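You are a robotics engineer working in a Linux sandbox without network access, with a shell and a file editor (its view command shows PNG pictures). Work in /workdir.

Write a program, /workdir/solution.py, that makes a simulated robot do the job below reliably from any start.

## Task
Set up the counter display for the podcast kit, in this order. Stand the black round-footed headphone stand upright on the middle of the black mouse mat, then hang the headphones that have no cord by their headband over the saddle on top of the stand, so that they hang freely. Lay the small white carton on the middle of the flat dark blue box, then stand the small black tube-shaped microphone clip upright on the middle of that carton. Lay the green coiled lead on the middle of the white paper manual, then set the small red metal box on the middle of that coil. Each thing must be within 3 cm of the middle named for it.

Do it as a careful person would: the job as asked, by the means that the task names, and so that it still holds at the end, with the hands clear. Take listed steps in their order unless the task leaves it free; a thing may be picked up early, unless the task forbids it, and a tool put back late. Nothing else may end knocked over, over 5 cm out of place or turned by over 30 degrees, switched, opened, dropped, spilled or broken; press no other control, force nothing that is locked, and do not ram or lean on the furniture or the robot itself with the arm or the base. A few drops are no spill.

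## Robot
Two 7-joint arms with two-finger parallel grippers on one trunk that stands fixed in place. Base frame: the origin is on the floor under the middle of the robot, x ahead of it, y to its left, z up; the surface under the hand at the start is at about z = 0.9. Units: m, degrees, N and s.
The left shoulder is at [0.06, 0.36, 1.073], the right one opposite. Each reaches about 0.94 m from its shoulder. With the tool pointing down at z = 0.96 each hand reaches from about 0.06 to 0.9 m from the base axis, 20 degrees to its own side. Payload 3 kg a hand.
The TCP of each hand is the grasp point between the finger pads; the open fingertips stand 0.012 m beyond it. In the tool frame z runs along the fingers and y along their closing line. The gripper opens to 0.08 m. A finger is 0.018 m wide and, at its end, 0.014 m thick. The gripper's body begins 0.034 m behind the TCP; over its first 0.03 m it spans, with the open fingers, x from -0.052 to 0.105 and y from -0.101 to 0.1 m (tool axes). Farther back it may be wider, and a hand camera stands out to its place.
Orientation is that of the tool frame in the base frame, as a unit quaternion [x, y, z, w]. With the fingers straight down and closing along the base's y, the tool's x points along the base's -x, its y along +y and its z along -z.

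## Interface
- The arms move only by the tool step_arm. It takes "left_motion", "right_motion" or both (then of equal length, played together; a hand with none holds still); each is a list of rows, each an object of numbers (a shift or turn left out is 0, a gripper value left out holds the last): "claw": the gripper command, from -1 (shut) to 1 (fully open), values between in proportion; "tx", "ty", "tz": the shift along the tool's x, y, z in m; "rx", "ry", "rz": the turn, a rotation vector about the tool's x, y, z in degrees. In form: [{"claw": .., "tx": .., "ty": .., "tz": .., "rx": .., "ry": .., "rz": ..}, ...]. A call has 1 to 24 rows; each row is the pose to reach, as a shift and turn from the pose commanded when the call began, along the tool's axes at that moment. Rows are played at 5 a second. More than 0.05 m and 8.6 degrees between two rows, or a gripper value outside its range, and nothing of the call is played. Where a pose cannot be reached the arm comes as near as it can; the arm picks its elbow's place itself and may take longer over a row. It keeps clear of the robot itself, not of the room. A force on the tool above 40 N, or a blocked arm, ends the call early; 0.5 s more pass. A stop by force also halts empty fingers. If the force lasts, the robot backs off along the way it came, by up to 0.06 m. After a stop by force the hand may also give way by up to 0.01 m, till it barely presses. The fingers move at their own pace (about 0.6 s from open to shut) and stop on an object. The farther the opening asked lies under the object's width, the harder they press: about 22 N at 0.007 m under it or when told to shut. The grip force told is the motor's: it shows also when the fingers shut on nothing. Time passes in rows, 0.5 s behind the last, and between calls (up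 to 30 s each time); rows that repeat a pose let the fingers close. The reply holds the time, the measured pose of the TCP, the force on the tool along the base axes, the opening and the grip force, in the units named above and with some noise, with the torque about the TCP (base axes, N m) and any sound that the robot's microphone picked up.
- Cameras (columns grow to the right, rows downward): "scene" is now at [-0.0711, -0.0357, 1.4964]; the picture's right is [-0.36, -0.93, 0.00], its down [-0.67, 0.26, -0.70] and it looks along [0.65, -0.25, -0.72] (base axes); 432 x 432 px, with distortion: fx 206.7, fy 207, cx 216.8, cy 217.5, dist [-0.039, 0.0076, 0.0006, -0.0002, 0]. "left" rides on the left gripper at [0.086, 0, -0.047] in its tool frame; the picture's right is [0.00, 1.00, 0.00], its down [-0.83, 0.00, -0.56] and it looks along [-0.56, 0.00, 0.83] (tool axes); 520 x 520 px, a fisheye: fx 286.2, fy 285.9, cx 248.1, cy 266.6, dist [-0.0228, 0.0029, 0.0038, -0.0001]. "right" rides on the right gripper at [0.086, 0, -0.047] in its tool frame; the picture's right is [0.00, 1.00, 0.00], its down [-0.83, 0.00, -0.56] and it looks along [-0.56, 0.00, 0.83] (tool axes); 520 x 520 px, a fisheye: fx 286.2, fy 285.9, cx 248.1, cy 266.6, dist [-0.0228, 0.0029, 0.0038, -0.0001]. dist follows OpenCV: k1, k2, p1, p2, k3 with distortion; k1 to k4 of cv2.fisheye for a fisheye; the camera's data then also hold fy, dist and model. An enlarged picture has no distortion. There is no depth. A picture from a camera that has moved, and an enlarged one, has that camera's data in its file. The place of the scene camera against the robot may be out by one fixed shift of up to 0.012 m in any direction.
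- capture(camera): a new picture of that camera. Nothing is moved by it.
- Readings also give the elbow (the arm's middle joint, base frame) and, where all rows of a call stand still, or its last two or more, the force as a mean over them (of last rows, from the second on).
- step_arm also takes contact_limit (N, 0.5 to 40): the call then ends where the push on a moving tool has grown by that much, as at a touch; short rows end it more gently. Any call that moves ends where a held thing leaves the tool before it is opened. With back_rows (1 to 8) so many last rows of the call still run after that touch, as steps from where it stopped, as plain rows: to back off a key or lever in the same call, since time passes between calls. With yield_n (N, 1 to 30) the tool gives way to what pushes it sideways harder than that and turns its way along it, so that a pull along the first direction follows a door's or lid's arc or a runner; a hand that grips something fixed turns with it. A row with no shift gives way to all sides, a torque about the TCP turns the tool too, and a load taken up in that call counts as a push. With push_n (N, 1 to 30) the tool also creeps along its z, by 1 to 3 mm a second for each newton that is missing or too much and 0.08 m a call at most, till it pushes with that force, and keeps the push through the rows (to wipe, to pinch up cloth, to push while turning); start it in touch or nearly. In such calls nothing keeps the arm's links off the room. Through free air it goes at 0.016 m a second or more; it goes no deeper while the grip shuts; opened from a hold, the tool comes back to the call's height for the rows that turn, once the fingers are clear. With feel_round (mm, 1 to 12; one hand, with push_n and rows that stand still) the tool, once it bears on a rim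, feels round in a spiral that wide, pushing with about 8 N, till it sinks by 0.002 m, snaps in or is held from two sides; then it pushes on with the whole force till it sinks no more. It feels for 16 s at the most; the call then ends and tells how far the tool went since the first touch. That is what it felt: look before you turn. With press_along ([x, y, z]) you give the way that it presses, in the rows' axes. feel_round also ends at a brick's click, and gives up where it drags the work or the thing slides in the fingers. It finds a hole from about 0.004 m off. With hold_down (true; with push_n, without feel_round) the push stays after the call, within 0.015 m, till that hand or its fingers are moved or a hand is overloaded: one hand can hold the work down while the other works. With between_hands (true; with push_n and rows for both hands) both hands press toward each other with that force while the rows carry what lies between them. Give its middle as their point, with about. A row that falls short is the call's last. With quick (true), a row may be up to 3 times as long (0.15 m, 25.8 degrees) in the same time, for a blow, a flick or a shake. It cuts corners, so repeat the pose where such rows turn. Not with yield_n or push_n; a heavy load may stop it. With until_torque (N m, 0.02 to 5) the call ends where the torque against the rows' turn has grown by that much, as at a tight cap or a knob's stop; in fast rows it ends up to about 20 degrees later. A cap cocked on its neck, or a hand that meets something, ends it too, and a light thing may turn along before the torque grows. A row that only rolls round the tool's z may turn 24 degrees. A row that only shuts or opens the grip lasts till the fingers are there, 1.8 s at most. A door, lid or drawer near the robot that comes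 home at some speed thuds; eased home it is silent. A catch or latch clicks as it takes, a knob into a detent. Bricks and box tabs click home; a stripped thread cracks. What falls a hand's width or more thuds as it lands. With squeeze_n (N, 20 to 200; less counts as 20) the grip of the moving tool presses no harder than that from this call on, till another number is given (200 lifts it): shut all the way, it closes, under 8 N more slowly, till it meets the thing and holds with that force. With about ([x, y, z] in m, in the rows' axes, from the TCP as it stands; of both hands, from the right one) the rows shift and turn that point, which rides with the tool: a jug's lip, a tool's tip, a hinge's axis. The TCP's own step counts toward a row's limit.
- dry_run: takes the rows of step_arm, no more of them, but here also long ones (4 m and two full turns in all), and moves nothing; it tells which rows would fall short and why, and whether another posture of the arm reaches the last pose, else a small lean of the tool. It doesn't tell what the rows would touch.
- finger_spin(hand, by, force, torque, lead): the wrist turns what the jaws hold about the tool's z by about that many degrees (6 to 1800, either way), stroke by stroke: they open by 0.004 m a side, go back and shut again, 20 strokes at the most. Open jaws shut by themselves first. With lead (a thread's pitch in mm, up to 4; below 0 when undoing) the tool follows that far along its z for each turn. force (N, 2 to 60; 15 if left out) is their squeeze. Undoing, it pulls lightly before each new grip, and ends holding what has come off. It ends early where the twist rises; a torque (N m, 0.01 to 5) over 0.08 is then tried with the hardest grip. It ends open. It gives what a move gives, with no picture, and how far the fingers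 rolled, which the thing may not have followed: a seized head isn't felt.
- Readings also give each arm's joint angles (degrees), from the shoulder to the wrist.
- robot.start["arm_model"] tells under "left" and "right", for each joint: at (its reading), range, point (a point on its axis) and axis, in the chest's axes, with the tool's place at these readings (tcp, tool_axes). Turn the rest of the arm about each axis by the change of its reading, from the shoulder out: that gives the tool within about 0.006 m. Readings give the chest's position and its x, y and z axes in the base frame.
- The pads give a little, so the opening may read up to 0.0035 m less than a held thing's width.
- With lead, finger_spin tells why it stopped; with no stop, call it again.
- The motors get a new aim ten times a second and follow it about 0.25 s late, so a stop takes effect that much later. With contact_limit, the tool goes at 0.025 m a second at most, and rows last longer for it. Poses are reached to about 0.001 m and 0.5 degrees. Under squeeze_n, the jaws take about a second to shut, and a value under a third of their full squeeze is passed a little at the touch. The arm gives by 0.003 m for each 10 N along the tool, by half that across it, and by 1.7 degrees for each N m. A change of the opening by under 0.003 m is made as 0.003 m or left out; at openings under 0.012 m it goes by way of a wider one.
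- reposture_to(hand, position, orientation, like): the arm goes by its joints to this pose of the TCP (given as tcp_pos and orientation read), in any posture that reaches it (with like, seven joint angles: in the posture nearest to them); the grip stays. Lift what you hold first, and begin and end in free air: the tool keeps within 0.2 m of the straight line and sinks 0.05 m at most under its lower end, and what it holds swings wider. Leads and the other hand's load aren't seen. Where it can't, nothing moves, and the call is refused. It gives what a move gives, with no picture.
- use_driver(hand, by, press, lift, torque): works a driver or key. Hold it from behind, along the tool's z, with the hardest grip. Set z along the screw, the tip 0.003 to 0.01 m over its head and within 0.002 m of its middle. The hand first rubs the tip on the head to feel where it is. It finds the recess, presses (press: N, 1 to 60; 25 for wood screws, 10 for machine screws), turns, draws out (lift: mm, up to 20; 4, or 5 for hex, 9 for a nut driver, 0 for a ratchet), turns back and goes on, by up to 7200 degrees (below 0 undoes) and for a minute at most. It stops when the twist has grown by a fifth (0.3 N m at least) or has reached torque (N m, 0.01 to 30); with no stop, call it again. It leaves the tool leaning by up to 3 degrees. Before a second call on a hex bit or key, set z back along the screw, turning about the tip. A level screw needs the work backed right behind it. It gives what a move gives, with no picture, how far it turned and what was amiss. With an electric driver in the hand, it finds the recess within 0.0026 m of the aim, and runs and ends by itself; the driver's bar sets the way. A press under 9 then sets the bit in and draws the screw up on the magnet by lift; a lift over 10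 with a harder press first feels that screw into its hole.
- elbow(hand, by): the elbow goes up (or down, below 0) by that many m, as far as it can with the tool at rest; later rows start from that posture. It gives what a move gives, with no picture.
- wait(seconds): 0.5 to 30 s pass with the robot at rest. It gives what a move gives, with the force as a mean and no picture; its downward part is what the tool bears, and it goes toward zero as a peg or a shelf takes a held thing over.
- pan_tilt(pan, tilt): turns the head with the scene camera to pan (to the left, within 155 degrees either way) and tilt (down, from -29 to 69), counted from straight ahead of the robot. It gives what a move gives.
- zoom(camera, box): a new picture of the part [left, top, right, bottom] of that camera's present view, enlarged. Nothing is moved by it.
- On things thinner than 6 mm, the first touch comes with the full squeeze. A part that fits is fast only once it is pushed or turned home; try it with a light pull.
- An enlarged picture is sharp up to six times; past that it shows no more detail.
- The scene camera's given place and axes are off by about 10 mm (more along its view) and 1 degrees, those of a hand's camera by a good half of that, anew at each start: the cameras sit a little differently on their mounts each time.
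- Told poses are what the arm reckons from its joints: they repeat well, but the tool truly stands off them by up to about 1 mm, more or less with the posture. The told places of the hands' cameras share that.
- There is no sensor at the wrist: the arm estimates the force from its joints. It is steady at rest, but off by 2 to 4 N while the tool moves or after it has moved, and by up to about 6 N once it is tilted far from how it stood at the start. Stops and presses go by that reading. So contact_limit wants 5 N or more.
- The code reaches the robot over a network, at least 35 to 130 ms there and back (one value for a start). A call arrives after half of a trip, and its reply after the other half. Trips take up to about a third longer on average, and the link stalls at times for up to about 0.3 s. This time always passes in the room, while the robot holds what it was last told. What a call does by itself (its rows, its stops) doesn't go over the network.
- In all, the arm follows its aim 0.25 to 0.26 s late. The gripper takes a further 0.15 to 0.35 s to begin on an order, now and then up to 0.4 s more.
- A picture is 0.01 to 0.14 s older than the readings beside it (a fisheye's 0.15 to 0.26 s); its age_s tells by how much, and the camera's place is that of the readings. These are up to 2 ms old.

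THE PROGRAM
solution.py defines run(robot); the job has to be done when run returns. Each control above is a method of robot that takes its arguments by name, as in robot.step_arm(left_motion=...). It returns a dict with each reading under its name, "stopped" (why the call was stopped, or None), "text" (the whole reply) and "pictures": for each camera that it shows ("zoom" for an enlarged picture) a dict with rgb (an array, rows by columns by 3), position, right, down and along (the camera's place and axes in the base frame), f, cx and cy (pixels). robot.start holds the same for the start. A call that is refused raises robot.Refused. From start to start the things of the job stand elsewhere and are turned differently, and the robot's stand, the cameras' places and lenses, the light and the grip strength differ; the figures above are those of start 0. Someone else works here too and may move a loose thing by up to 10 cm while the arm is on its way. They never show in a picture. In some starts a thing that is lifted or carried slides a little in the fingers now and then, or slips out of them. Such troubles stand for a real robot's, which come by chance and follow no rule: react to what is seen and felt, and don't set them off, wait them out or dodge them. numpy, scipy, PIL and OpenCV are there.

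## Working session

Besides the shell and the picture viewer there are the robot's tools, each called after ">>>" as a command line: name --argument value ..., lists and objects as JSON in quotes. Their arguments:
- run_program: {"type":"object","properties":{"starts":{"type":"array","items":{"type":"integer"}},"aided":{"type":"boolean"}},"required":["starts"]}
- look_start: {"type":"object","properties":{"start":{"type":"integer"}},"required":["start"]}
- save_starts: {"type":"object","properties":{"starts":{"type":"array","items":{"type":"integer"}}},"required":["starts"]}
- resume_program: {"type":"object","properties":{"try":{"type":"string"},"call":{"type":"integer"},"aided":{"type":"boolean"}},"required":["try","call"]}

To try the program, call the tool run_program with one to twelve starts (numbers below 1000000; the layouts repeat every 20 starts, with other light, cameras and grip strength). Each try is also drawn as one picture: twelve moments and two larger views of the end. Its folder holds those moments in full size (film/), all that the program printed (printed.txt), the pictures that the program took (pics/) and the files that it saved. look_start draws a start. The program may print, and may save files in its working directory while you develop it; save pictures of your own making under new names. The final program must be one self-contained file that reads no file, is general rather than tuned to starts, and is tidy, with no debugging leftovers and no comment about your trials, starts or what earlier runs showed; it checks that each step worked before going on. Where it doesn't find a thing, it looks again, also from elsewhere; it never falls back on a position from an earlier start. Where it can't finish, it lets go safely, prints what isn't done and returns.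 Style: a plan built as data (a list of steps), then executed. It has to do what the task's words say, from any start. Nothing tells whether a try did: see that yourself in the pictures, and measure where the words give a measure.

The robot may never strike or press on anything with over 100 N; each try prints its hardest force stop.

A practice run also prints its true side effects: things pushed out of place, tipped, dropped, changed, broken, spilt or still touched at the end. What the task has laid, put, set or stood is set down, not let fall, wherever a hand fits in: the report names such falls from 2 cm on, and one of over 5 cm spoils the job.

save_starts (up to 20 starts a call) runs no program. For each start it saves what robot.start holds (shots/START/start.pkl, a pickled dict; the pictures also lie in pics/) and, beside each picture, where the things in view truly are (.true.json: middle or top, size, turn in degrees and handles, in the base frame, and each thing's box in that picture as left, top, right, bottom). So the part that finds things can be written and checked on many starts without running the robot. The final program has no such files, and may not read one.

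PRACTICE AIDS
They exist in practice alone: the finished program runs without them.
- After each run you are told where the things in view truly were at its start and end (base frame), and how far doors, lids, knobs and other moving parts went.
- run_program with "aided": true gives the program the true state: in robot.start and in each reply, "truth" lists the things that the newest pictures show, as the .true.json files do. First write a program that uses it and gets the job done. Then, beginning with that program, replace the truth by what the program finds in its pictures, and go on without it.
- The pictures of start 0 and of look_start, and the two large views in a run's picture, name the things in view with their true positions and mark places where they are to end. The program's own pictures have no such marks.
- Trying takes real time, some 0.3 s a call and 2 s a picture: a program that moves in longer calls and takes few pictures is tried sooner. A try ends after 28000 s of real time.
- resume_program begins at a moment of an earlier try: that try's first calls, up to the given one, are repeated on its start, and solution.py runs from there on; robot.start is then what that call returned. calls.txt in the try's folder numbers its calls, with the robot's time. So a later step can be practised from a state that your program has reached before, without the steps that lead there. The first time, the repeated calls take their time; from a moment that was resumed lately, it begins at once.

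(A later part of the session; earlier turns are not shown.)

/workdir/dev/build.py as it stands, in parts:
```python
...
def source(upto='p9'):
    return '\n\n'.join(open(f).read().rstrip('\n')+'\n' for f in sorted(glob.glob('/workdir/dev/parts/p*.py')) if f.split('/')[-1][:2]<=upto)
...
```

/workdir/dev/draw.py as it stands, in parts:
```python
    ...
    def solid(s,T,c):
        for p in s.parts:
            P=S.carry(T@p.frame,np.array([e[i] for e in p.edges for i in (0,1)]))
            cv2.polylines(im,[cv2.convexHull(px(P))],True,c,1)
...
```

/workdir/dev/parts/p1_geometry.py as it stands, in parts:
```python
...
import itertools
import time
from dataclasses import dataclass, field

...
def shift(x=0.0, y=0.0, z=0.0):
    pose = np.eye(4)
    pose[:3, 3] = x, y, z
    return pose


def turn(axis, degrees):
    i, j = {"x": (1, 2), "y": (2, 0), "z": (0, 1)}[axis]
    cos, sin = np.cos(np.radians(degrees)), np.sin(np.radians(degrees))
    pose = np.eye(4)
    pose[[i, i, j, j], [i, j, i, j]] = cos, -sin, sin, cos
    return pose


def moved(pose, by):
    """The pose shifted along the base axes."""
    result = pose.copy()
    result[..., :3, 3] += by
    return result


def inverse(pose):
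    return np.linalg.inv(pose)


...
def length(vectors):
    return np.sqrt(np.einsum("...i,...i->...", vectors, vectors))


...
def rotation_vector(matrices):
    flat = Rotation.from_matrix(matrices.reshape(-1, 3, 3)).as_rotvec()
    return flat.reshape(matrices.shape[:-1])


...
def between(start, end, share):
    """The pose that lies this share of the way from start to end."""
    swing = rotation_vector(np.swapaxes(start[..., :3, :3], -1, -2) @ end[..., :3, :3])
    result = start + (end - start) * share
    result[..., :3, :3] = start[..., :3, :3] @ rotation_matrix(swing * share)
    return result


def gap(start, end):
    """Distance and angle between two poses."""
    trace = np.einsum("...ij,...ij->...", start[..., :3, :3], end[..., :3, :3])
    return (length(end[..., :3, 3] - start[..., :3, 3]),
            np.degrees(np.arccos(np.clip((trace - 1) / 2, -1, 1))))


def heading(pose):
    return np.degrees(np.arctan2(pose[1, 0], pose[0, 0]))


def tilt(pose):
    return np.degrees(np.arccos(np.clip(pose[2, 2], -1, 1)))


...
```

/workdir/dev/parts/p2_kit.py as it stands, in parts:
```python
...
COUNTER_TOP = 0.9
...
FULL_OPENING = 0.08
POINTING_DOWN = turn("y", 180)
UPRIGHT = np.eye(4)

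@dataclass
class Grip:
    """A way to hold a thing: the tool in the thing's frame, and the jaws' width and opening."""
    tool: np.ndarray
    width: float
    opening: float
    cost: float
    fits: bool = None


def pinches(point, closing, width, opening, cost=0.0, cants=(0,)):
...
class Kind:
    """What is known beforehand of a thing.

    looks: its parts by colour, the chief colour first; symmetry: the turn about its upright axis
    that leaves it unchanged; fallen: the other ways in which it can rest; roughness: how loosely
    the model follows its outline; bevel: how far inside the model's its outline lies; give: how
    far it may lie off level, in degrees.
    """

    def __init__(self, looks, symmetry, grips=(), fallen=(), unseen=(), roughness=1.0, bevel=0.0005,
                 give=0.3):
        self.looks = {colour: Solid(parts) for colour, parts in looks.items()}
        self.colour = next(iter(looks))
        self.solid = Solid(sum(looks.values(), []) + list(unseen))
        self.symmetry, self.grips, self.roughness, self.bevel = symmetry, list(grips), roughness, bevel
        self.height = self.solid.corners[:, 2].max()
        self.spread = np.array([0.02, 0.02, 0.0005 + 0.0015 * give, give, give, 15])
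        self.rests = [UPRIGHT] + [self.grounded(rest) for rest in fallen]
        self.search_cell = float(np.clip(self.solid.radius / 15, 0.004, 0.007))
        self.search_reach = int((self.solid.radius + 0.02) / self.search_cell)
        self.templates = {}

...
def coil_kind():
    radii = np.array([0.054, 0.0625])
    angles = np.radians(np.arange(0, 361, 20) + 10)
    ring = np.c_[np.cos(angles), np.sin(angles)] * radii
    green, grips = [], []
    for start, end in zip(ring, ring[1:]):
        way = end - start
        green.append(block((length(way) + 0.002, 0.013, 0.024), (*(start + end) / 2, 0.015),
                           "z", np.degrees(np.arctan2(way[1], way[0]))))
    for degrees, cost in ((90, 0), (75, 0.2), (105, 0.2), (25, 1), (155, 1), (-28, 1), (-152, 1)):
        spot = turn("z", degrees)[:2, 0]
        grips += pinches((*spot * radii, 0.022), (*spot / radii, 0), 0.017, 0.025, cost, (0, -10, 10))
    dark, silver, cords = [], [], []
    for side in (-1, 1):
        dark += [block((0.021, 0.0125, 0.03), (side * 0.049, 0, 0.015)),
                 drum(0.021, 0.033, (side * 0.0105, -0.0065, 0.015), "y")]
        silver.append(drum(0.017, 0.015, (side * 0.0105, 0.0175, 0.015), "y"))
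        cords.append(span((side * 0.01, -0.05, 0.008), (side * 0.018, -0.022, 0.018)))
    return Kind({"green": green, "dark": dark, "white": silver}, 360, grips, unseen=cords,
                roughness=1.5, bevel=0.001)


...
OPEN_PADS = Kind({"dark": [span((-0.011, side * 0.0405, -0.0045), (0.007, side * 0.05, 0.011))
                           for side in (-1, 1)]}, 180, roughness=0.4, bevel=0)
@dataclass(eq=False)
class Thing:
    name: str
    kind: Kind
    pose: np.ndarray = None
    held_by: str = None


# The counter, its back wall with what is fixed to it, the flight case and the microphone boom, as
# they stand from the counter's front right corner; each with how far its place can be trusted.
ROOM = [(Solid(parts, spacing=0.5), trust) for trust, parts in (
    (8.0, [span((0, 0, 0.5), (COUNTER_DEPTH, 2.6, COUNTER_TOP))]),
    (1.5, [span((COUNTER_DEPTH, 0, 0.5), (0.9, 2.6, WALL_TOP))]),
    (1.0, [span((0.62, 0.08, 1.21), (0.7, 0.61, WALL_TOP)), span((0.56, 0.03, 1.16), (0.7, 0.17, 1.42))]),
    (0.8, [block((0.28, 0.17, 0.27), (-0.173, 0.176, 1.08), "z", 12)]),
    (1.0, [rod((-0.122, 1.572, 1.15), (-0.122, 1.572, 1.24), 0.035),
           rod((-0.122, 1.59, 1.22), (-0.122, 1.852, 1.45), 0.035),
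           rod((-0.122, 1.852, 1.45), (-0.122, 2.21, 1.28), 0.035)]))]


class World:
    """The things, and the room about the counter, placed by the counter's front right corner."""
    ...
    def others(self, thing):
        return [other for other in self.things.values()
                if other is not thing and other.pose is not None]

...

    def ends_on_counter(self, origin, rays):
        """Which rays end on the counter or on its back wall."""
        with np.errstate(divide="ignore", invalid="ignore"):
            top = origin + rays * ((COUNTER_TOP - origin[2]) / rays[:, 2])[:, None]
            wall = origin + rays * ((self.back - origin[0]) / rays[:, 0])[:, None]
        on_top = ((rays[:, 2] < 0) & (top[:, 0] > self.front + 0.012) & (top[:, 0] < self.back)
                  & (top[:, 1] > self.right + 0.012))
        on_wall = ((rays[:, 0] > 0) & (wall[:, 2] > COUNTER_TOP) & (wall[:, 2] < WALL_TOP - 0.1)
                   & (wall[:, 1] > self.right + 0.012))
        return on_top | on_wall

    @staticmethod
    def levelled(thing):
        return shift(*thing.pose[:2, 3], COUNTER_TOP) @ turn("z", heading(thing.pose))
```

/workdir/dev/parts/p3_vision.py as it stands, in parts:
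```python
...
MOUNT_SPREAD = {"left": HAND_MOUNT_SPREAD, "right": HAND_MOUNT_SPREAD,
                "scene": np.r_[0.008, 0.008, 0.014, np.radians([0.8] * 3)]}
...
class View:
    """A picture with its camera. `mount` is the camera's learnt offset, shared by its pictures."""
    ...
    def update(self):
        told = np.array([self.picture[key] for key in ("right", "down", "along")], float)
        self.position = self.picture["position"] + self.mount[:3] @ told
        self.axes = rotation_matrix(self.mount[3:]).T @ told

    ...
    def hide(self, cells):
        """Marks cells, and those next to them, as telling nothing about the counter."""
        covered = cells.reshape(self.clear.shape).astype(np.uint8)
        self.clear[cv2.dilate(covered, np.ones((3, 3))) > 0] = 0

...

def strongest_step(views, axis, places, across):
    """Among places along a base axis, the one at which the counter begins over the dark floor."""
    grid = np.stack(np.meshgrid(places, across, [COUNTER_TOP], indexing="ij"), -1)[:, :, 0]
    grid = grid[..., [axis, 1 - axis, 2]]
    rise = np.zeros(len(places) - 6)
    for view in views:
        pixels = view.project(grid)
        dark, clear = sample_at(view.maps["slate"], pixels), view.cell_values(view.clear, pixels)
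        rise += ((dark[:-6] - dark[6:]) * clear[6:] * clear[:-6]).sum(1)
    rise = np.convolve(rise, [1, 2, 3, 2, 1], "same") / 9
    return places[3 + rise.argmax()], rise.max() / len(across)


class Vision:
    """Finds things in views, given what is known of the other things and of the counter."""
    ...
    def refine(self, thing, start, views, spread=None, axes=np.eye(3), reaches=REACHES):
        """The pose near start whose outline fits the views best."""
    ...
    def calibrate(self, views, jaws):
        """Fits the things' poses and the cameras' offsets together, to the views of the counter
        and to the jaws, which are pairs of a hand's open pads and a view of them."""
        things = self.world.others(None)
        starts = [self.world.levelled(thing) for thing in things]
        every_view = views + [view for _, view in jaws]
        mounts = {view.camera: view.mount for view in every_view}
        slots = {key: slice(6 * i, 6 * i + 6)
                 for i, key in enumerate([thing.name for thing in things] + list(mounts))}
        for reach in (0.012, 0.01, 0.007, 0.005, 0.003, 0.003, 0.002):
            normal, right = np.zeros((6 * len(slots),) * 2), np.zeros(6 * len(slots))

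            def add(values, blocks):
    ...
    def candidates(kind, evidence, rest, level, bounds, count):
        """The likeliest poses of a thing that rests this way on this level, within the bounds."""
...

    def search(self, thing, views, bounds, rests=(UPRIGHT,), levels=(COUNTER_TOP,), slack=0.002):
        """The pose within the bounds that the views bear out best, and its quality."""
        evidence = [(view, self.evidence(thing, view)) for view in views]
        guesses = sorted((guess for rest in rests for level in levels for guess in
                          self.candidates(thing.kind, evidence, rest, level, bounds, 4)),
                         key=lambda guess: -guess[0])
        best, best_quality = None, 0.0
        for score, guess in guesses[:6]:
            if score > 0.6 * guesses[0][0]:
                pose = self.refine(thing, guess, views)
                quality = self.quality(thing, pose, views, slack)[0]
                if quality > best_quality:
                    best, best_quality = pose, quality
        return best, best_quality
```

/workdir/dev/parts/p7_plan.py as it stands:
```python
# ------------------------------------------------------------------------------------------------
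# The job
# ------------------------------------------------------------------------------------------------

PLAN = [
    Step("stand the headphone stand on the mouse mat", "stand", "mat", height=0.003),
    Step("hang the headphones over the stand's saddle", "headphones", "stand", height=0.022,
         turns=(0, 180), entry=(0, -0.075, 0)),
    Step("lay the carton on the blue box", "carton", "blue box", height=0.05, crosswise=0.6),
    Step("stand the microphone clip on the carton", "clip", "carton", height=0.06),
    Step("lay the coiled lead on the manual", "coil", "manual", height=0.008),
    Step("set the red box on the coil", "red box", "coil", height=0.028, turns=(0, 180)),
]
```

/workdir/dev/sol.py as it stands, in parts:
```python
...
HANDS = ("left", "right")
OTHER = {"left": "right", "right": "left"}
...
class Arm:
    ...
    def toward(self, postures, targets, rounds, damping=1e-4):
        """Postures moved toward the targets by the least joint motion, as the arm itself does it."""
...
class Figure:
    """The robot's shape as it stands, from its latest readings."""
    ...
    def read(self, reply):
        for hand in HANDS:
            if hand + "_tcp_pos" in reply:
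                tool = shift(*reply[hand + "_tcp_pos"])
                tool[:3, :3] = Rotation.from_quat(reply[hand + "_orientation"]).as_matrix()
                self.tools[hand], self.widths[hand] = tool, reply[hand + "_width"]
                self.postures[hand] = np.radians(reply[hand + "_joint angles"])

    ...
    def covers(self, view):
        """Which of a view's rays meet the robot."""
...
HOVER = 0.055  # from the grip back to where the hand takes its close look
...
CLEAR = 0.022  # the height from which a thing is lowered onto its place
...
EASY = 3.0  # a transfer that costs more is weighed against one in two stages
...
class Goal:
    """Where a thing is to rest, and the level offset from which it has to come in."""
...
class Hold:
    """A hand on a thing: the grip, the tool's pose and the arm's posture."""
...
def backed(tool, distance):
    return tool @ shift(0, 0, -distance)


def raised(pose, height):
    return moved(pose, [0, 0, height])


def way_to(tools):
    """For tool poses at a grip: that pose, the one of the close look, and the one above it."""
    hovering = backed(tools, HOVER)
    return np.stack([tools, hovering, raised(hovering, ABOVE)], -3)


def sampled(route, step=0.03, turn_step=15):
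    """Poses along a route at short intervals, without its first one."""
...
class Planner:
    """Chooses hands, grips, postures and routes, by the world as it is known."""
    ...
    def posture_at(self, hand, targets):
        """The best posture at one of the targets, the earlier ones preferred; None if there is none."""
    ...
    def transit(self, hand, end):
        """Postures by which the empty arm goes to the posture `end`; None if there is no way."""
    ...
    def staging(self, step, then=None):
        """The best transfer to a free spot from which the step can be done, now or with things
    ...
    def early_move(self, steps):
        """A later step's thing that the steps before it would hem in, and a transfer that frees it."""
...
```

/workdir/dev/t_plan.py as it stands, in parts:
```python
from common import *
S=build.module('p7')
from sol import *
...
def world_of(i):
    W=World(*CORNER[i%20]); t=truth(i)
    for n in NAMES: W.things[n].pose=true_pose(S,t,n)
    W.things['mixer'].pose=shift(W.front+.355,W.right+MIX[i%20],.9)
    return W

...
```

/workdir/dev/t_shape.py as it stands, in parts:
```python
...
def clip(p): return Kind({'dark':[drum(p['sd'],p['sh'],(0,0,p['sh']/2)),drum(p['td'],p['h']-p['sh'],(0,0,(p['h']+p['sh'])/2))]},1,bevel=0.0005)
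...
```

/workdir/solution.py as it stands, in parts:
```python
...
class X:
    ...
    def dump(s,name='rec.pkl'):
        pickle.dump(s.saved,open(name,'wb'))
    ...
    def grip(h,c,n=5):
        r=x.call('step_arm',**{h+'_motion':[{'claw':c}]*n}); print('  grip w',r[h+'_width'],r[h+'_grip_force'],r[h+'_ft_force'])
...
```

View /workdir/runs/007_start0/film.png

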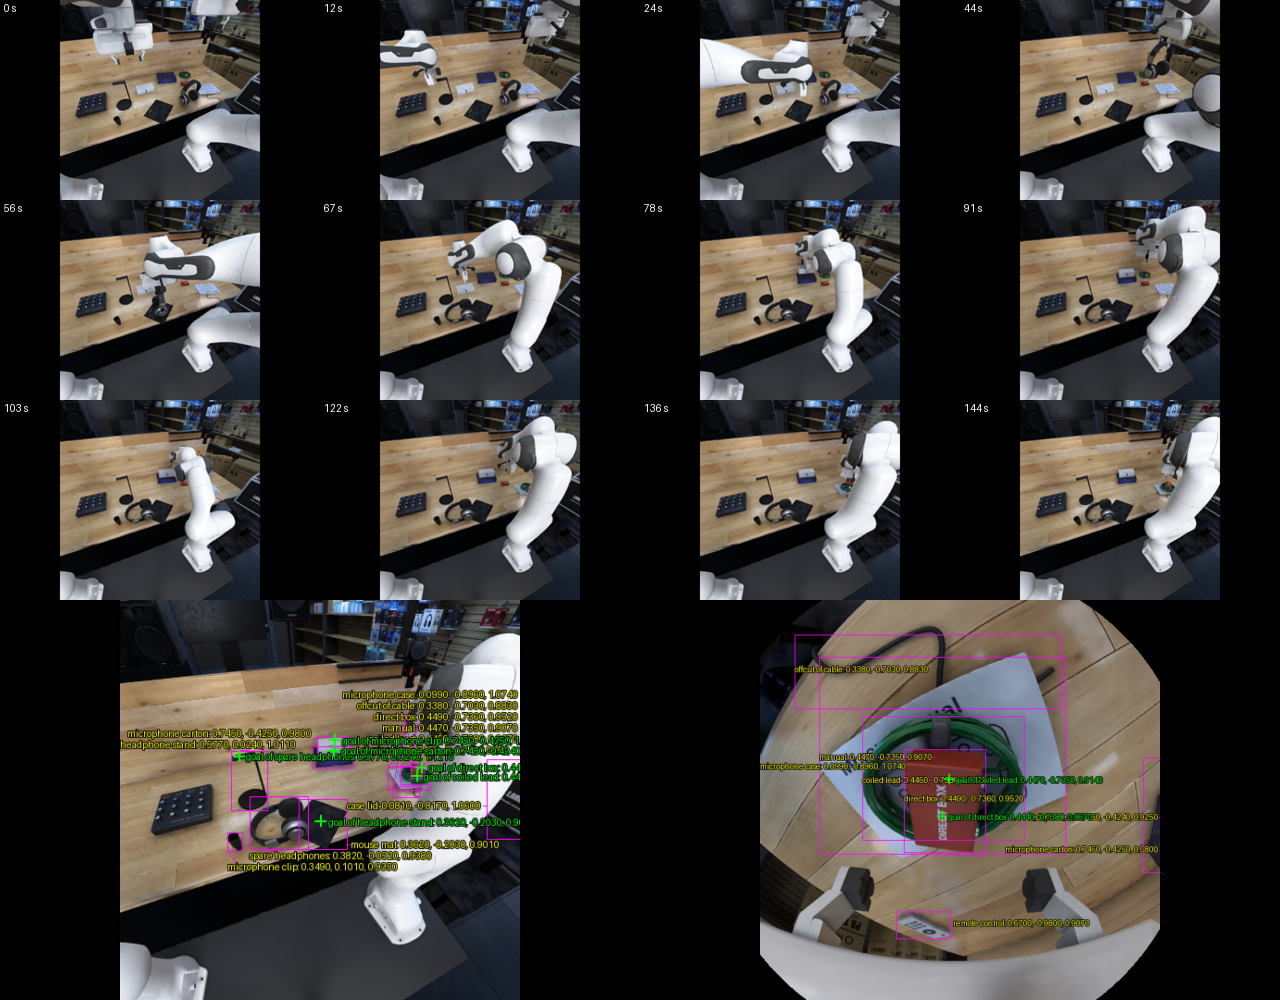

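```bash
cd /workdir/dev/parts; python - <<'E'
import re
def sub(f,a,b,n=1):
    s=open(f).read(); assert s.count(a)>=1,(f,a); open(f,'w').write(s.replace(a,b) if n==0 else s.replace(a,b,n))
sub('p1_geometry.py','import time\n','')
sub('p1_geometry.py','from dataclasses import dataclass, field','from dataclasses import dataclass, field, replace')
sub('p2_kit.py','''    that leaves it unchanged; fallen: the other ways in which it can rest; roughness: how loosely
    the model follows its outline; bevel: how far inside the model's its outline lies; give: how
    far it may lie off level, in degrees.
    """

    def __init__(self, looks, symmetry, grips=(), fallen=(), unseen=(), roughness=1.0, bevel=0.0005,
                 give=0.3):''','''    that leaves it unchanged; twins: the turns that leave it looking much the same; fallen: the
    other ways in which it can rest; unseen: its parts of no telling colour; roughness: how loosely
    the model follows its outline; bevel: how far inside the model's its outline lies; give: how
    far it may lie off level, in degrees.
    """

    def __init__(self, looks, symmetry, grips=(), twins=(), fallen=(), unseen=(), roughness=1.0,
                 bevel=0.0005, give=0.3):''')
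sub('p2_kit.py','''        self.height = self.solid''','''        self.twins = twins
        self.height = self.solid''')
sub('p2_kit.py','''360, grips, unseen=cords,
                roughness''','''360, grips, twins=range(30, 360, 30),
                unseen=cords, roughness''')
sub('p2_kit.py','''class Thing:
    name: str
    kind: Kind
    pose: np.ndarray = None
    held_by: str = None
''','''class Thing:
    """A thing as it is known. seat: a pose that gives the height and the way in which it rests;
    lost: it is not at its pose any more, and has not been seen elsewhere."""
    name: str
    kind: Kind
    pose: np.ndarray = None
    seat: np.ndarray = None
    held_by: str = None
    lost: bool = True

    def middle(self):
        return self.kind.middle(self.pose)

    def seated(self):
        """Its seat, slid and turned to where the thing is."""
        pose = turn("z", heading(self.pose @ inverse(self.seat))) @ self.seat
        return moved(pose, (self.middle() - self.kind.middle(pose)) * [1, 1, 0])
''')
sub('p2_kit.py','''
    @staticmethod
    def levelled(thing):
        return shift(*thing.pose[:2, 3], COUNTER_TOP) @ turn("z", heading(thing.pose))
''','')
sub('p2_kit.py','''        return [other for other in self.things.values()
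                if other is not thing and other.pose is not None]''','''        return [other for other in self.things.values() if other is not thing and not other.lost]''')
sub('p3_vision.py','starts = [self.world.levelled(thing) for thing in things]','starts = [thing.seated() for thing in things]')
s=open('p3_vision.py').read()
i=s.index('    def search(self')
s=s[:i]+'''    def sighting(self, thing, seat, views, slack):
        """The fit that begins at this seat."""
        pose = self.refine(thing, seat, views)
        return Sighting(pose, seat, *self.quality(thing, pose, views, slack))

    def best_twin(self, thing, sighting, views, slack):
        """The best of a sighting and of those with the thing turned so that it looks much the same."""
        seat = replace(thing, pose=sighting.pose, seat=sighting.seat).seated()
        twins = [self.sighting(thing, seat @ turn("z", yaw), views, slack) for yaw in thing.kind.twins]
        return max([sighting] + twins, key=lambda twin: twin.quality)

    def search(self, thing, views, bounds, rests=(UPRIGHT,), levels=(COUNTER_TOP,), slack=0.003):
        """The sighting within the bounds that the views bear out best."""
        evidence = [(view, self.evidence(thing, view)) for view in views]
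        guesses = sorted((guess for rest in rests for level in levels for guess in
                          self.candidates(thing.kind, evidence, rest, level, bounds, 4)),
                         key=lambda guess: -guess[0])
        sightings = [self.sighting(thing, guess, views, slack)
                     for score, guess in guesses[:4 + 2 * len(rests) * len(levels)]
                     if score > 0.6 * guesses[0][0]]
        return max(sightings, key=lambda sighting: sighting.quality, default=Sighting(None, None, 0, 0))
'''
s=s.replace('''def strongest_step(''','''@dataclass
class Sighting:
    """A pose fitted from a seat; the share of its outline that is borne out, and of how many points."""
    pose: np.ndarray
    seat: np.ndarray
    quality: float
    tested: float


def strongest_step(''')
open('p3_vision.py','w').write(s)
E
cat > p6_body.py <<'E'
# ------------------------------------------------------------------------------------------------
# Moving and looking
# ------------------------------------------------------------------------------------------------

MOST_ROWS = 24
TOUCH = 6  # N
SURE, LIKELY, GONE = 0.8, 0.65, 0.45  # shares of a thing's outline that a picture bears out
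ENOUGH = 25  # points of an outline that tell whether the thing is there
STRAY = 0.13  # how far from its last place a thing is first looked for
LOOKOUTS = {
    "left": [shift(0.38, y, 1.42) @ turn("z", 35) @ POINTING_DOWN for y in (0.15, 0.08, 0.0)],
    "right": [shift(0.36, -0.58, 1.4) @ turn("z", -35) @ POINTING_DOWN],
}


class Trouble(Exception):
    """Something has not gone as planned."""


class Body:
    """The robot's controls, in terms of poses."""

    def __init__(self, robot):
        self.robot, self.figure = robot, Figure(robot.start)

    def call(self, control, **arguments):
        try:
            reply = getattr(self.robot, control)(**arguments)
        except self.robot.Refused as refusal:
            raise Trouble(f"{control} was refused: {refusal}") from refusal
        self.figure.read(reply)
        return reply

    def play(self, hand, poses, opening=None, **options):
        """Plays the poses as rows; tells why they were stopped, if they were."""
        claw = {} if opening is None else {"claw": 2 * opening / FULL_OPENING - 1}
        for first in range(0, len(poses), MOST_ROWS):
            local = inverse(self.figure.tools[hand]) @ np.array(poses[first:first + MOST_ROWS])
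            numbers = np.c_[local[:, :3, 3], np.degrees(rotation_vector(local[:, :3, :3]))].tolist()
            rows = [dict(zip(("tx", "ty", "tz", "rx", "ry", "rz"), row), **claw) for row in numbers]
            stopped = self.call("step_arm", **{hand + "_motion": rows}, **options)["stopped"]
            if stopped:
                return stopped
        return None

    def follow(self, hand, route, opening=None, step=0.045):
        """Moves the tool along a route, easing into and out of each of its legs."""
        poses = []
        for start, end in zip([self.figure.tools[hand]] + list(route), route):
            distance, angle = gap(start, end)
            count = int(np.ceil(1.5 * max(distance / step, angle / 8) - 0.02))
            poses += [between(start, end, 3 * share ** 2 - 2 * share ** 3)
                      for share in np.linspace(0, 1, count + 1)[1:]]
        stopped = self.play(hand, poses + [route[-1]], opening)
        distance, angle = gap(self.figure.tools[hand], route[-1])
        if stopped or distance > 0.008 or angle > 4:
            raise Trouble(stopped or "the arm fell short of its aim")

    def feel(self, hand, end, step):
        """Moves the tool straight to a pose until it touches something; tells whether it did."""
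        stopped = self.play(hand, sampled([self.figure.tools[hand], end], step, 2), contact_limit=TOUCH)
        return bool(stopped)

    def set_jaws(self, hand, opening):
        claw = 2 * opening / FULL_OPENING - 1
        self.call("step_arm", **{hand + "_motion": [{"claw": claw}] * 2})

    def reposture(self, hand, posture):
        tool = self.figure.arms[hand].pose(posture)
        reply = self.call("reposture_to", hand=hand, position=tool[:3, 3].tolist(),
                          orientation=Rotation.from_matrix(tool[:3, :3]).as_quat().tolist(),
                          like=np.degrees(posture).tolist())
        if reply["stopped"]:
            raise Trouble(reply["stopped"])


class Eyes:
    """Takes pictures, and keeps what is known of the things in step with them."""

    def __init__(self, body):
        self.body, self.figure = body, body.figure
        self.mounts = {camera: np.zeros(6) for camera in MOUNT_SPREAD}
        self.world = self.vision = None

    def view_of(self, picture, camera):
        view = View(picture, camera, self.mounts[camera])
        view.hide(self.figure.covers(view))
        return view

    def look(self, *cameras):
        return [self.view_of(self.body.call("capture", camera=camera)["pictures"][camera], camera)
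                for camera in cameras]

    def jaws_in(self, views):
        """The open pads of the hands whose views these are, each with a view that shows them."""
        return [(Thing("pads", OPEN_PADS, self.figure.tools[view.camera]),
                 View(view.picture, view.camera, view.mount)) for view in views if view.camera in HANDS]

    def find_counter(self, views, jaws):
        """Places the room by the counter's front edge and its right end."""
        Vision(World(0, 0)).calibrate(views, jaws)
        hands = [view for view in views if view.camera in HANDS]
        front, _ = strongest_step(hands, 0, np.arange(0.05, 0.45, 0.002), np.arange(-0.8, 0.6, 0.01))
        right, _ = strongest_step([view for view in views if view.camera == "right"], 1,
                                  np.arange(-1.45, -0.7, 0.003), front + np.arange(0.03, 0.35, 0.005))
        self.world = World(front, right)
        self.vision = Vision(self.world)

    @staticmethod
    def accept(thing, sighting):
        thing.pose, thing.seat, thing.lost = sighting.pose, sighting.seat, False

    def find_all(self, views, jaws):
        """Finds the things that stand on the counter, the plainest first, and the cameras' offsets."""
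        for demanded in (SURE, LIKELY):
            for thing in self.world.things.values():
                if thing.lost:
                    sighting = self.vision.search(thing, views, self.world.bounds(0.02), slack=0.004)
                    if sighting.quality > demanded:
                        self.accept(thing, sighting)
            self.vision.calibrate(views, jaws)
        for thing in self.world.others(None):
            sighting = self.vision.sighting(thing, thing.seated(), views, 0.002)
            self.accept(thing, self.vision.best_twin(thing, sighting, views, 0.002))
        self.vision.calibrate(views, jaws)

    def seek(self, thing, views, reach):
        """The best sighting of the thing within reach of its last place, resting in any way."""
        bounds = self.world.bounds(0.0)
        if thing.pose is not None:
            around = thing.middle()[:2, None] + [-reach, reach]
            bounds = np.clip(around, bounds[:, :1], bounds[:, 1:])
        sighting = self.vision.search(thing, views, bounds, thing.kind.rests, self.world.levels(thing, bounds))
        return self.vision.best_twin(thing, sighting, views, 0.003) if sighting.quality > GONE else sighting

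    def follow(self, thing, views, closely=False):
        """Brings a resting thing's pose up to date; tells whether the views show it.

        A close look always sets the pose; one from afar only where the thing has clearly moved.
        """
        quality, tested = self.vision.quality(thing, thing.pose, views, 0.004)
        if tested < ENOUGH:
            return False
        best = Sighting(thing.pose, thing.seat, quality, tested)
        if closely or quality < SURE:
            fitted = self.vision.sighting(thing, thing.seated(), views, 0.004)
            if fitted.quality > quality + (-0.05 if closely else 0.15):
                best = fitted
        if best.quality < (SURE if closely else LIKELY):
            elsewhere = self.seek(thing, views, STRAY)
            if elsewhere.quality > max(best.quality + 0.12, LIKELY if closely else SURE):
                best = elsewhere
        if best.quality < GONE:
            thing.lost = True
            return False
        self.accept(thing, best)
        return best.quality > (GONE if closely else LIKELY)

    def follow_others(self, views, *apart):
        for thing in self.world.others(None):
            if thing not in apart and not thing.held_by:
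                self.follow(thing, views)
                thing.lost = False

    def follow_held(self, thing, views):
        """Brings the pose of a thing in the hand up to date, where it has slid in the fingers."""
        axes = self.figure.tools[thing.held_by][:3, :3]
        pose = self.vision.refine(thing, thing.pose, views, np.array([0.005, 0.001, 0.005, 2, 8, 2]), axes)
        before, after = (self.vision.quality(thing, place, views)[0] for place in (thing.pose, pose))
        if after > max(before + 0.08, LIKELY):
            thing.pose = pose
E
cat > p7_worker.py <<'E'
# ------------------------------------------------------------------------------------------------
# Doing the work
# ------------------------------------------------------------------------------------------------

TRIES = 8  # transfers begun for one step, at the most
CENTRED = 0.016  # how far from its place a thing is left
OVERSHOOT = 0.012  # how far below its expected place a thing is lowered in search of a touch


class Worker:
    """Carries out steps, and checks each of them."""

    def __init__(self, robot):
        self.body = Body(robot)
        self.figure, self.eyes = self.body.figure, Eyes(self.body)
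        self.world = self.planner = None
        self.in_hand = {}

    def survey(self):
        """Finds the counter and the things, from where the hands start and from further places."""
        eyes = self.eyes
        views = [eyes.view_of(self.body.robot.start["pictures"][camera], camera) for camera in eyes.mounts]
        jaws = eyes.jaws_in(views)

        def add_view(hand):
            views.extend(eyes.look(hand))
            jaws.extend(eyes.jaws_in(views[-1:]))

        self.body.follow("right", LOOKOUTS["right"][:1])
        add_view("right")
        eyes.find_counter(views, jaws)
        self.world, self.planner = eyes.world, Planner(eyes.world, self.figure)
        self.park("right")
        add_view("right")
        self.go("left", self.planner.posture_at("left", LOOKOUTS["left"]))
        add_view("left")
        self.park("left")
        add_view("left")
        views.extend(eyes.look("scene"))
        eyes.find_all(views, jaws)

    def go(self, hand, posture):
        """Takes the empty arm to a posture."""
        way = None if posture is None else self.planner.transit(hand, posture)
        if way is None:
            raise Trouble(f"the {hand} arm has no clear way")
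        for stop in way:
            self.body.reposture(hand, stop)

    def park(self, hand):
        if np.abs(self.figure.postures[hand] - self.planner.parks[hand]).max() > np.radians(10):
            self.go(hand, self.planner.parks[hand])

    def find(self, thing):
        """Looks for a lost thing with all cameras, and then from further places."""
        for hand in HANDS:
            self.park(hand)
        views = self.eyes.look(*self.eyes.mounts)
        for hand, lookout in [(None, None)] + self.lookouts_for(thing):
            if hand:
                with contextlib.suppress(Trouble):
                    self.park(OTHER[hand])
                    self.go(hand, self.planner.posture_at(hand, lookout))
                    views += self.eyes.look(hand)
            for reach in (0.25, 2):
                sighting = self.eyes.seek(thing, views, reach)
                if sighting.quality > (LIKELY if hand else SURE):
                    self.eyes.accept(thing, sighting)
                    return
        raise Trouble(f"the {thing.name} is not to be seen")

    def lookouts_for(self, thing):
        """Hands, each with poses from which to look: at the thing's last place, then over the counter."""
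        places = [(self.world.front + 0.33, y) for y in (-0.65, -0.3, 0.1)]
        if thing.pose is not None:
            places.insert(0, thing.middle()[:2])
        return [("left" if y > -0.1 else "right",
                 [shift(x, y, 1.28) @ turn("z", yaw) @ shift(-0.14) @ POINTING_DOWN for yaw in (0, -40, 40)])
                for x, y in places]

    def offset(self, step):
        """How far the step's thing is from its place; infinite if it does not rest on its base."""
        thing, base = self.world.things[step.thing], self.world.things[step.base]
        if thing.lost or base.lost or thing.held_by:
            return np.inf
        place = inverse(base.pose) @ thing.pose
        rests = tilt(place) < 12 and abs(place[2, 3] - step.height) < 0.01 and tilt(base.pose) < 12
        return length(place[:2, 3]) if rests else np.inf

    def perform(self, steps):
        """Does the first of these steps, with an eye to the others; tells whether it is done."""
        step = steps[0]
        thing, base = self.world.things[step.thing], self.world.things[step.base]
        for _ in range(TRIES):
            try:
                for needed in (thing, base):
                    if needed.lost:
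                        self.find(needed)
                if self.offset(step) < CENTRED:
                    break
                self.transfer(*self.choose(steps))
            except Trouble as trouble:
                print(f"{step.words}: {trouble}")
                self.let_go()
        return self.offset(step) < CENTRED

    def choose(self, steps):
        """The next thing to move, its base (None for the counter) and the transfer."""
        step, later = steps[0], [step for step in steps[1:] if not any(
            self.world.things[name].lost for name in (step.thing, step.base))]
        thing, base = self.world.things[step.thing], self.world.things[step.base]
        early = self.planner.early_move([step] + later)
        if early:
            return early[0], None, early[1]
        goals = self.planner.goals(step, later)
        direct = self.planner.transfer(thing, base, goals)
        cost = direct.cost - goals[0].cost if direct else np.inf
        staged = self.planner.staging(step) if cost > EASY else None
        if staged and staged.cost + 1 < cost:
            return thing, None, staged
        if direct is None:
            raise Trouble(f"there is no way to move the {thing.name}")
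        return thing, base, direct

    def transfer(self, thing, base, transfer):
        hand = transfer.hold.hand
        on_base = transfer.goal.pose if base is None else inverse(base.pose) @ transfer.goal.pose
        entry = transfer.goal.entry if base is None else transfer.goal.entry @ base.pose[:3, :3]

        def goal():
            if base is None:
                return transfer.goal
            return Goal(base.pose @ on_base, base.pose[:3, :3] @ entry)

        self.approach(thing, base, transfer.hold)
        self.take(thing, transfer.hold)
        self.deliver(thing, base, transfer.hold.grip, goal)
        self.release(thing, transfer.hold.grip.opening, goal().pose)
        views = self.eyes.look(hand)
        if not self.eyes.follow(thing, views, closely=True):
            thing.lost = True
        if base:
            self.eyes.follow(base, views, closely=True)
        self.eyes.follow_others(views, thing, base)

    def aim(self, thing, hold, views):
        """The tool's pose at the grip, by a close look at the thing."""
        if not self.eyes.follow(thing, views, closely=True):
            thing.lost = True
            raise Trouble(f"the {thing.name} is not where it was")
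        tool = min((thing.pose @ turn("z", spin) @ hold.grip.tool
                    for spin in range(0, 360, thing.kind.symmetry)), key=lambda tool: gap(tool, hold.tool)[1])
        distance, angle = gap(tool, hold.tool)
        if distance > 0.015 or angle > 12:
            raise Trouble(f"the {thing.name} has moved")
        return tool

    def approach(self, thing, base, hold):
        """Brings the open hand round the thing, correcting its aim by each look on the way."""
        hand, arm = hold.hand, self.figure.arms[hold.hand]
        self.park(OTHER[hand])
        posture = hold.posture
        for tool in way_to(hold.tool)[1:]:
            posture = arm.toward(posture, tool, 4)
        self.go(hand, posture)
        views = self.eyes.look(hand)
        self.eyes.follow_others(views, thing)
        tool = self.aim(thing, hold, views)
        self.body.follow(hand, [backed(tool, HOVER)], hold.grip.opening)
        try:
            tool = self.aim(thing, hold, self.eyes.look(hand))
            self.body.follow(hand, [backed(tool, HOVER - 0.012)])
            if self.body.feel(hand, tool, 0.005) and gap(self.figure.tools[hand], tool)[0] > 0.004:
                raise Trouble(f"the fingers met something on their way to the {thing.name}")
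            distance, angle = gap(self.aim(thing, hold, self.eyes.look(hand)), self.figure.tools[hand])
            if distance > 0.008 or angle > 10:
                raise Trouble(f"the {thing.name} is not between the fingers")
        except Trouble:
            self.body.follow(hand, way_to(tool)[1:])
            raise

    def take(self, thing, hold):
        hand = hold.hand
        self.body.set_jaws(hand, 0)
        tool = self.figure.tools[hand]
        if abs(self.figure.widths[hand] - hold.grip.width) > 0.006:
            self.body.set_jaws(hand, hold.grip.opening)
            self.body.follow(hand, way_to(tool)[1:])
            raise Trouble(f"the fingers did not close on the {thing.name} as they should")
        nominal = min((inverse(hold.grip.tool) @ turn("z", spin) for spin in range(0, 360, thing.kind.symmetry)),
                      key=lambda in_hand: gap(tool @ in_hand, thing.pose)[1])
        slid = (inverse(tool) @ thing.pose - nominal)[:3, 3] * [1, 0, 1]
        thing.held_by, thing.pose = hand, tool @ moved(nominal, slid)

    def carry(self, thing, route, step=0.04):
        """Moves the held thing along a route of the tool, and checks that it is still held."""
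        hand = thing.held_by
        in_hand, width = inverse(self.figure.tools[hand]) @ thing.pose, self.figure.widths[hand]
        try:
            self.body.follow(hand, route, step=step)
        finally:
            self.felt(thing, in_hand, width)

    def felt(self, thing, in_hand, width):
        hand = thing.held_by
        thing.pose = self.figure.tools[hand] @ in_hand
        if self.figure.widths[hand] < 0.5 * width:
            thing.held_by, thing.lost = None, True
            raise Trouble(f"the {thing.name} has slipped out of the fingers")

    def watch(self, thing, base):
        """Looks whether the held thing has slid, and whether its base is still in its place."""
        views = self.eyes.look(thing.held_by)
        self.eyes.follow_held(thing, views)
        if base and not self.eyes.follow(base, views, closely=True):
            base.lost = False
            views += self.eyes.look("scene", OTHER[thing.held_by])
            self.eyes.follow(base, views)
            if base.lost:
                raise Trouble(f"the {base.name} is not where it was")

    def tool_for(self, thing, pose):
        """The tool's pose that brings the held thing to this pose."""
        return pose @ inverse(thing.pose) @ self.figure.tools[thing.held_by]

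    def deliver(self, thing, base, grip, goal):
        """Carries the held thing to its goal and lowers it until it rests there."""
        hand = thing.held_by
        for _ in range(4):
            hold = Hold(hand, grip, self.figure.tools[hand], self.figure.postures[hand])
            aimed = goal()
            route, _ = self.planner.route(thing, hold, aimed, 20)
            if route is None:
                raise Trouble(f"there is no clear way for the {thing.name}")
            self.carry(thing, route)
            self.watch(thing, base)
            if aimed.entry.any() and gap(goal().pose, aimed.pose)[0] < 0.015:
                over = self.tool_for(thing, raised(goal().pose, CLEAR))
                self.carry(thing, [moved(over, goal().entry), over], step=0.015)
                self.watch(thing, base)
            if gap(goal().pose, aimed.pose)[0] < 0.015:
                self.carry(thing, [self.tool_for(thing, raised(goal().pose, CLEAR - 0.008))])
                if self.lower(thing, goal().pose):
                    return
        raise Trouble(f"the {thing.name} does not come to rest on its place")

    def lower(self, thing, pose):
        """Lowers the held thing until it touches; tells whether that was at the height of the pose."""
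        hand = thing.held_by
        in_hand, width = inverse(self.figure.tools[hand]) @ thing.pose, self.figure.widths[hand]
        end = self.tool_for(thing, raised(pose, -OVERSHOOT))
        touched = self.body.feel(hand, end, 0.002)
        self.felt(thing, in_hand, width)
        return touched and thing.pose[2, 3] < pose[2, 3] + 0.011

    def release(self, thing, opening, seat):
        """Opens the hand and draws it away from the thing."""
        hand = thing.held_by
        self.body.set_jaws(hand, opening)
        thing.held_by, thing.seat = None, seat
        thing.pose = thing.seated()
        self.body.follow(hand, way_to(self.figure.tools[hand])[1:], step=0.03)

    def let_go(self):
        """Sets down whatever is held, straight below the hand."""
        for thing in self.world.others(None):
            if thing.held_by:
                hand = thing.held_by
                self.body.feel(hand, raised(self.figure.tools[hand], COUNTER_TOP - 0.01 - thing.pose[2, 3]), 0.004)
                self.release(thing, min(self.figure.widths[hand] + 0.02, FULL_OPENING), thing.pose)
                thing.lost = True
E
mv p7_plan.py p8_plan.py
cat >> p8_plan.py <<'E'


def run(robot):
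    worker = Worker(robot)
    worker.survey()
    for i in range(len(PLAN)):
        if not worker.perform(PLAN[i:]):
            break
    for hand in HANDS:
        worker.park(hand)
    for step in PLAN:
        print("done:" if worker.offset(step) < CENTRED else "NOT DONE:", step.words)
E
python - <<'E'
f='/workdir/dev/parts/p2_kit.py'; s=open(f).read()
s=s.replace('''    def ends_on_counter(''','''    def levels(self, thing, bounds):
        """The heights on which the thing may rest within these ranges of x and y."""
        levels = [COUNTER_TOP]
        for other in self.others(thing):
            corners = carry(other.pose, other.kind.solid.corners)
            top = corners[:, 2].max()
            within = (corners[:, :2].max(0) > bounds[:, 0]) & (corners[:, :2].min(0) < bounds[:, 1])
            bears = other.kind.height < 0.065 and other.kind.solid.radius > 0.8 * thing.kind.solid.half[0]
            if within.all() and bears and not other.held_by and np.abs(top - np.array(levels)).min() > 0.006:
                levels.append(top)
        return levels

    def ends_on_counter(''')
open(f,'w').write(s)
E
cat > ../debug.py <<'E'


# ---------------- development logging ----------------
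import pickle, time
_NAMES={'blue box':'adapter box','red box':'direct box','coil':'coiled lead','manual':'manual','carton':'microphone carton','headphones':'spare headphones','mat':'mouse mat','stand':'headphone stand','clip':'microphone clip'}
_D={'truth':{}, 'clock':0,'frames':[],'worker':None,'n':0,'calls':[]}
def _log(*a): print('[%5.1f #%d]'%(_D['clock'],_D['n']),*a,flush=True)
def _err(t,pose=None):
    pose=t.pose if pose is None else pose
    e=_D['truth'].get(_NAMES.get(t.name))
    if pose is None: return 'none'
    s='at %s y%d t%d'%(np.round(t.kind.middle(pose),3),heading(pose),tilt(pose))
    if e is None: return s
    d=(t.kind.middle(pose)-np.array(e['centre']))*1000
    a=(heading(pose)-e['yaw']+t.kind.symmetry/2)%t.kind.symmetry-t.kind.symmetry/2
    return s+' ERR %d %d %d a%d (tilt %s)'%(*np.round(d),round(a),e.get('tilt'))
def _wrap(cls,name,after=None,before=None):
    f=getattr(cls,name)
    def g(self,*a,**k):
        t=time.process_time(); b=before(self,*a,**k) if before else None
        r=f(self,*a,**k)
        if after: after(self,r,b,time.process_time()-t,*a,**k)
        return r
    setattr(cls,name,g)
def _state():
    w=_D['worker']; F=w.figure; W=w.eyes.world
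    return dict(tools=dict(F.tools),postures=dict(F.postures),widths=dict(F.widths),mounts={k:v.copy() for k,v in w.eyes.mounts.items()},
        corner=(W.front,W.right) if W else None,things={n:(t.pose,t.seat,t.held_by,t.lost) for n,t in W.things.items()} if W else {},truth=dict(_D['truth']),clock=_D['clock'],n=_D['n'])
def _call(self,r,b,dt,control,**k):
    _D['clock']=r.get('clock',_D['clock']); _D['n']+=1
    if control=='capture':
        if 'truth' in r: _D['truth']={t['name']:t for t in r['truth']}
        c=k['camera']; _D['frames'].append(dict(_state(),camera=c,picture=r['pictures'][c])); _log('capture',c,'frame',len(_D['frames'])-1)
        return
    h=k.get('hand') or ('left' if 'left_motion' in k else 'right')
    _D['calls'].append((control,k,{a:v for a,v in r.items() if a not in('pictures','truth')}))
    ex=''
    if control=='reposture_to': ex=' dq %.0f'%np.abs(np.array(k['like'])-r[h+'_joint angles']).max()
    if control=='step_arm': ex=' rows %d%s'%(len(k[h+'_motion']),' guard' if 'contact_limit' in k else '')
    snd=[l for l in r['text'].split('\n') if 'sound' in l.lower() or 'thud' in l.lower()]
    _log(control,h[0]+ex,np.round(r[h+'_tcp_pos'],3),'w',r[h+'_width'],'g',r[h+'_grip_force'],'F',r[h+'_ft_force'],r['stopped'] or '',*snd)
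_wrap(Body,'call',_call)
def _follow(self,r,b,dt,t,views,closely=False):
    ch=b is not t.pose
    if closely or ch or t.lost:
        q=self.vision.quality(t,t.pose,views,0.004)
        _log('  follow',t.name,'close' if closely else 'far',r,'LOST' if t.lost else '','q %.2f n %d'%q,'moved %.0f mm %.0f'%(gap(b,t.pose)[0]*1000,gap(b,t.pose)[1]),_err(t),'%.1fs'%dt)
_wrap(Eyes,'follow',_follow,lambda self,t,*a,**k:t.pose)
_wrap(Eyes,'follow_held',lambda self,r,b,dt,t,views:_log('  held',t.name,'q %.2f n %d'%self.vision.quality(t,t.pose,views),'moved %.0f mm %.0f'%(gap(b,t.pose)[0]*1000,gap(b,t.pose)[1]),_err(t)),lambda self,t,*a,**k:t.pose)
_wrap(Eyes,'seek',lambda self,r,b,dt,t,views,reach:_log('  seek',t.name,reach,'q %.2f n %d'%(r.quality,r.tested),_err(t,r.pose) if r.pose is not None else '','%.1fs'%dt))
def _all(self,r,b,dt,views,jaws):
    _log('corner',self.world.front,self.world.right,'%.1fs'%dt,{k:np.r_[v[:3]*1000,np.degrees(v[3:])].round(1).tolist() for k,v in self.mounts.items()})
    for t in self.world.things.values(): _log('  ',t.name,'LOST' if t.lost else 'q %.2f n %d '%self.vision.quality(t,t.pose,views)+_err(t))
_wrap(Eyes,'find_all',_all)
_wrap(Worker,'choose',lambda self,r,b,dt,steps:_log('CHOOSE',r[0].name,'->',r[1].name if r[1] else 'counter',r[2].hold.hand,'cost %.1f/%.1f lean %d h %d'%(r[2].hold.cost,r[2].cost,180-tilt(r[2].hold.tool),100*(r[2].route[0][2,3]-r[2].hold.tool[2,3])+.5),'%.1fs'%dt))
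_wrap(Worker,'perform',lambda self,r,b,dt,steps:(_log('PERFORMED',steps[0].thing,r,'%.4f'%self.offset(steps[0])),_dump()))
_wrap(Worker,'survey',before=lambda self:_D.update(worker=self))
_wrap(Worker,'lower',lambda self,r,b,dt,t,pose,*a:_log('  lowered',r,'dz %.1f'%((t.pose[2,3]-pose[2,3])*1000)))
def _dump():
    pickle.dump(dict(frames=_D['frames'],calls=_D['calls'],start=_D['start']),open('rec.pkl','wb'))
_run=run
def run(robot):
    _D['start']=dict(robot.start)
    if 'truth' in robot.start: _D['truth']={t['name']:t for t in robot.start['truth']}
    try: _run(robot)
    finally: _dump()
E
cat > ../mk.py <<'E'
import sys,build
s=build.source()
if 'final' not in sys.argv: s+=open('/workdir/dev/debug.py').read()
compile(s,'solution.py','exec'); open('/workdir/solution.py','w').write(s); print(len(s.split('\n')),'lines')
E
cd ..; sed -i "s/build.module('p7')/build.module('p8')/; s/for n in NAMES: W.things\[n\].pose=true_pose(S,t,n)/for n in NAMES: W.things[n].pose=true_pose(S,t,n)\n    for th in W.things.values(): th.lost=False/" t_plan.py; python mk.py; python t_plan.py 0
```

```text
1930 lines
0  | stan r 0.0/0.8 l0 h3 2+0s | head RELAY(3.1) r 0.0/1.6 l0 h10 r 0.0/1.1 l0 h7 1+10s | cart r 0.0/0.6 l0 h3 1+0s | clip r 0.1/0.8 l0 h3 0+0s | coil r 0.0/0.2 l0 h5 0+0s | red  r 0.0/1.0 l0 h3 0+0s
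```

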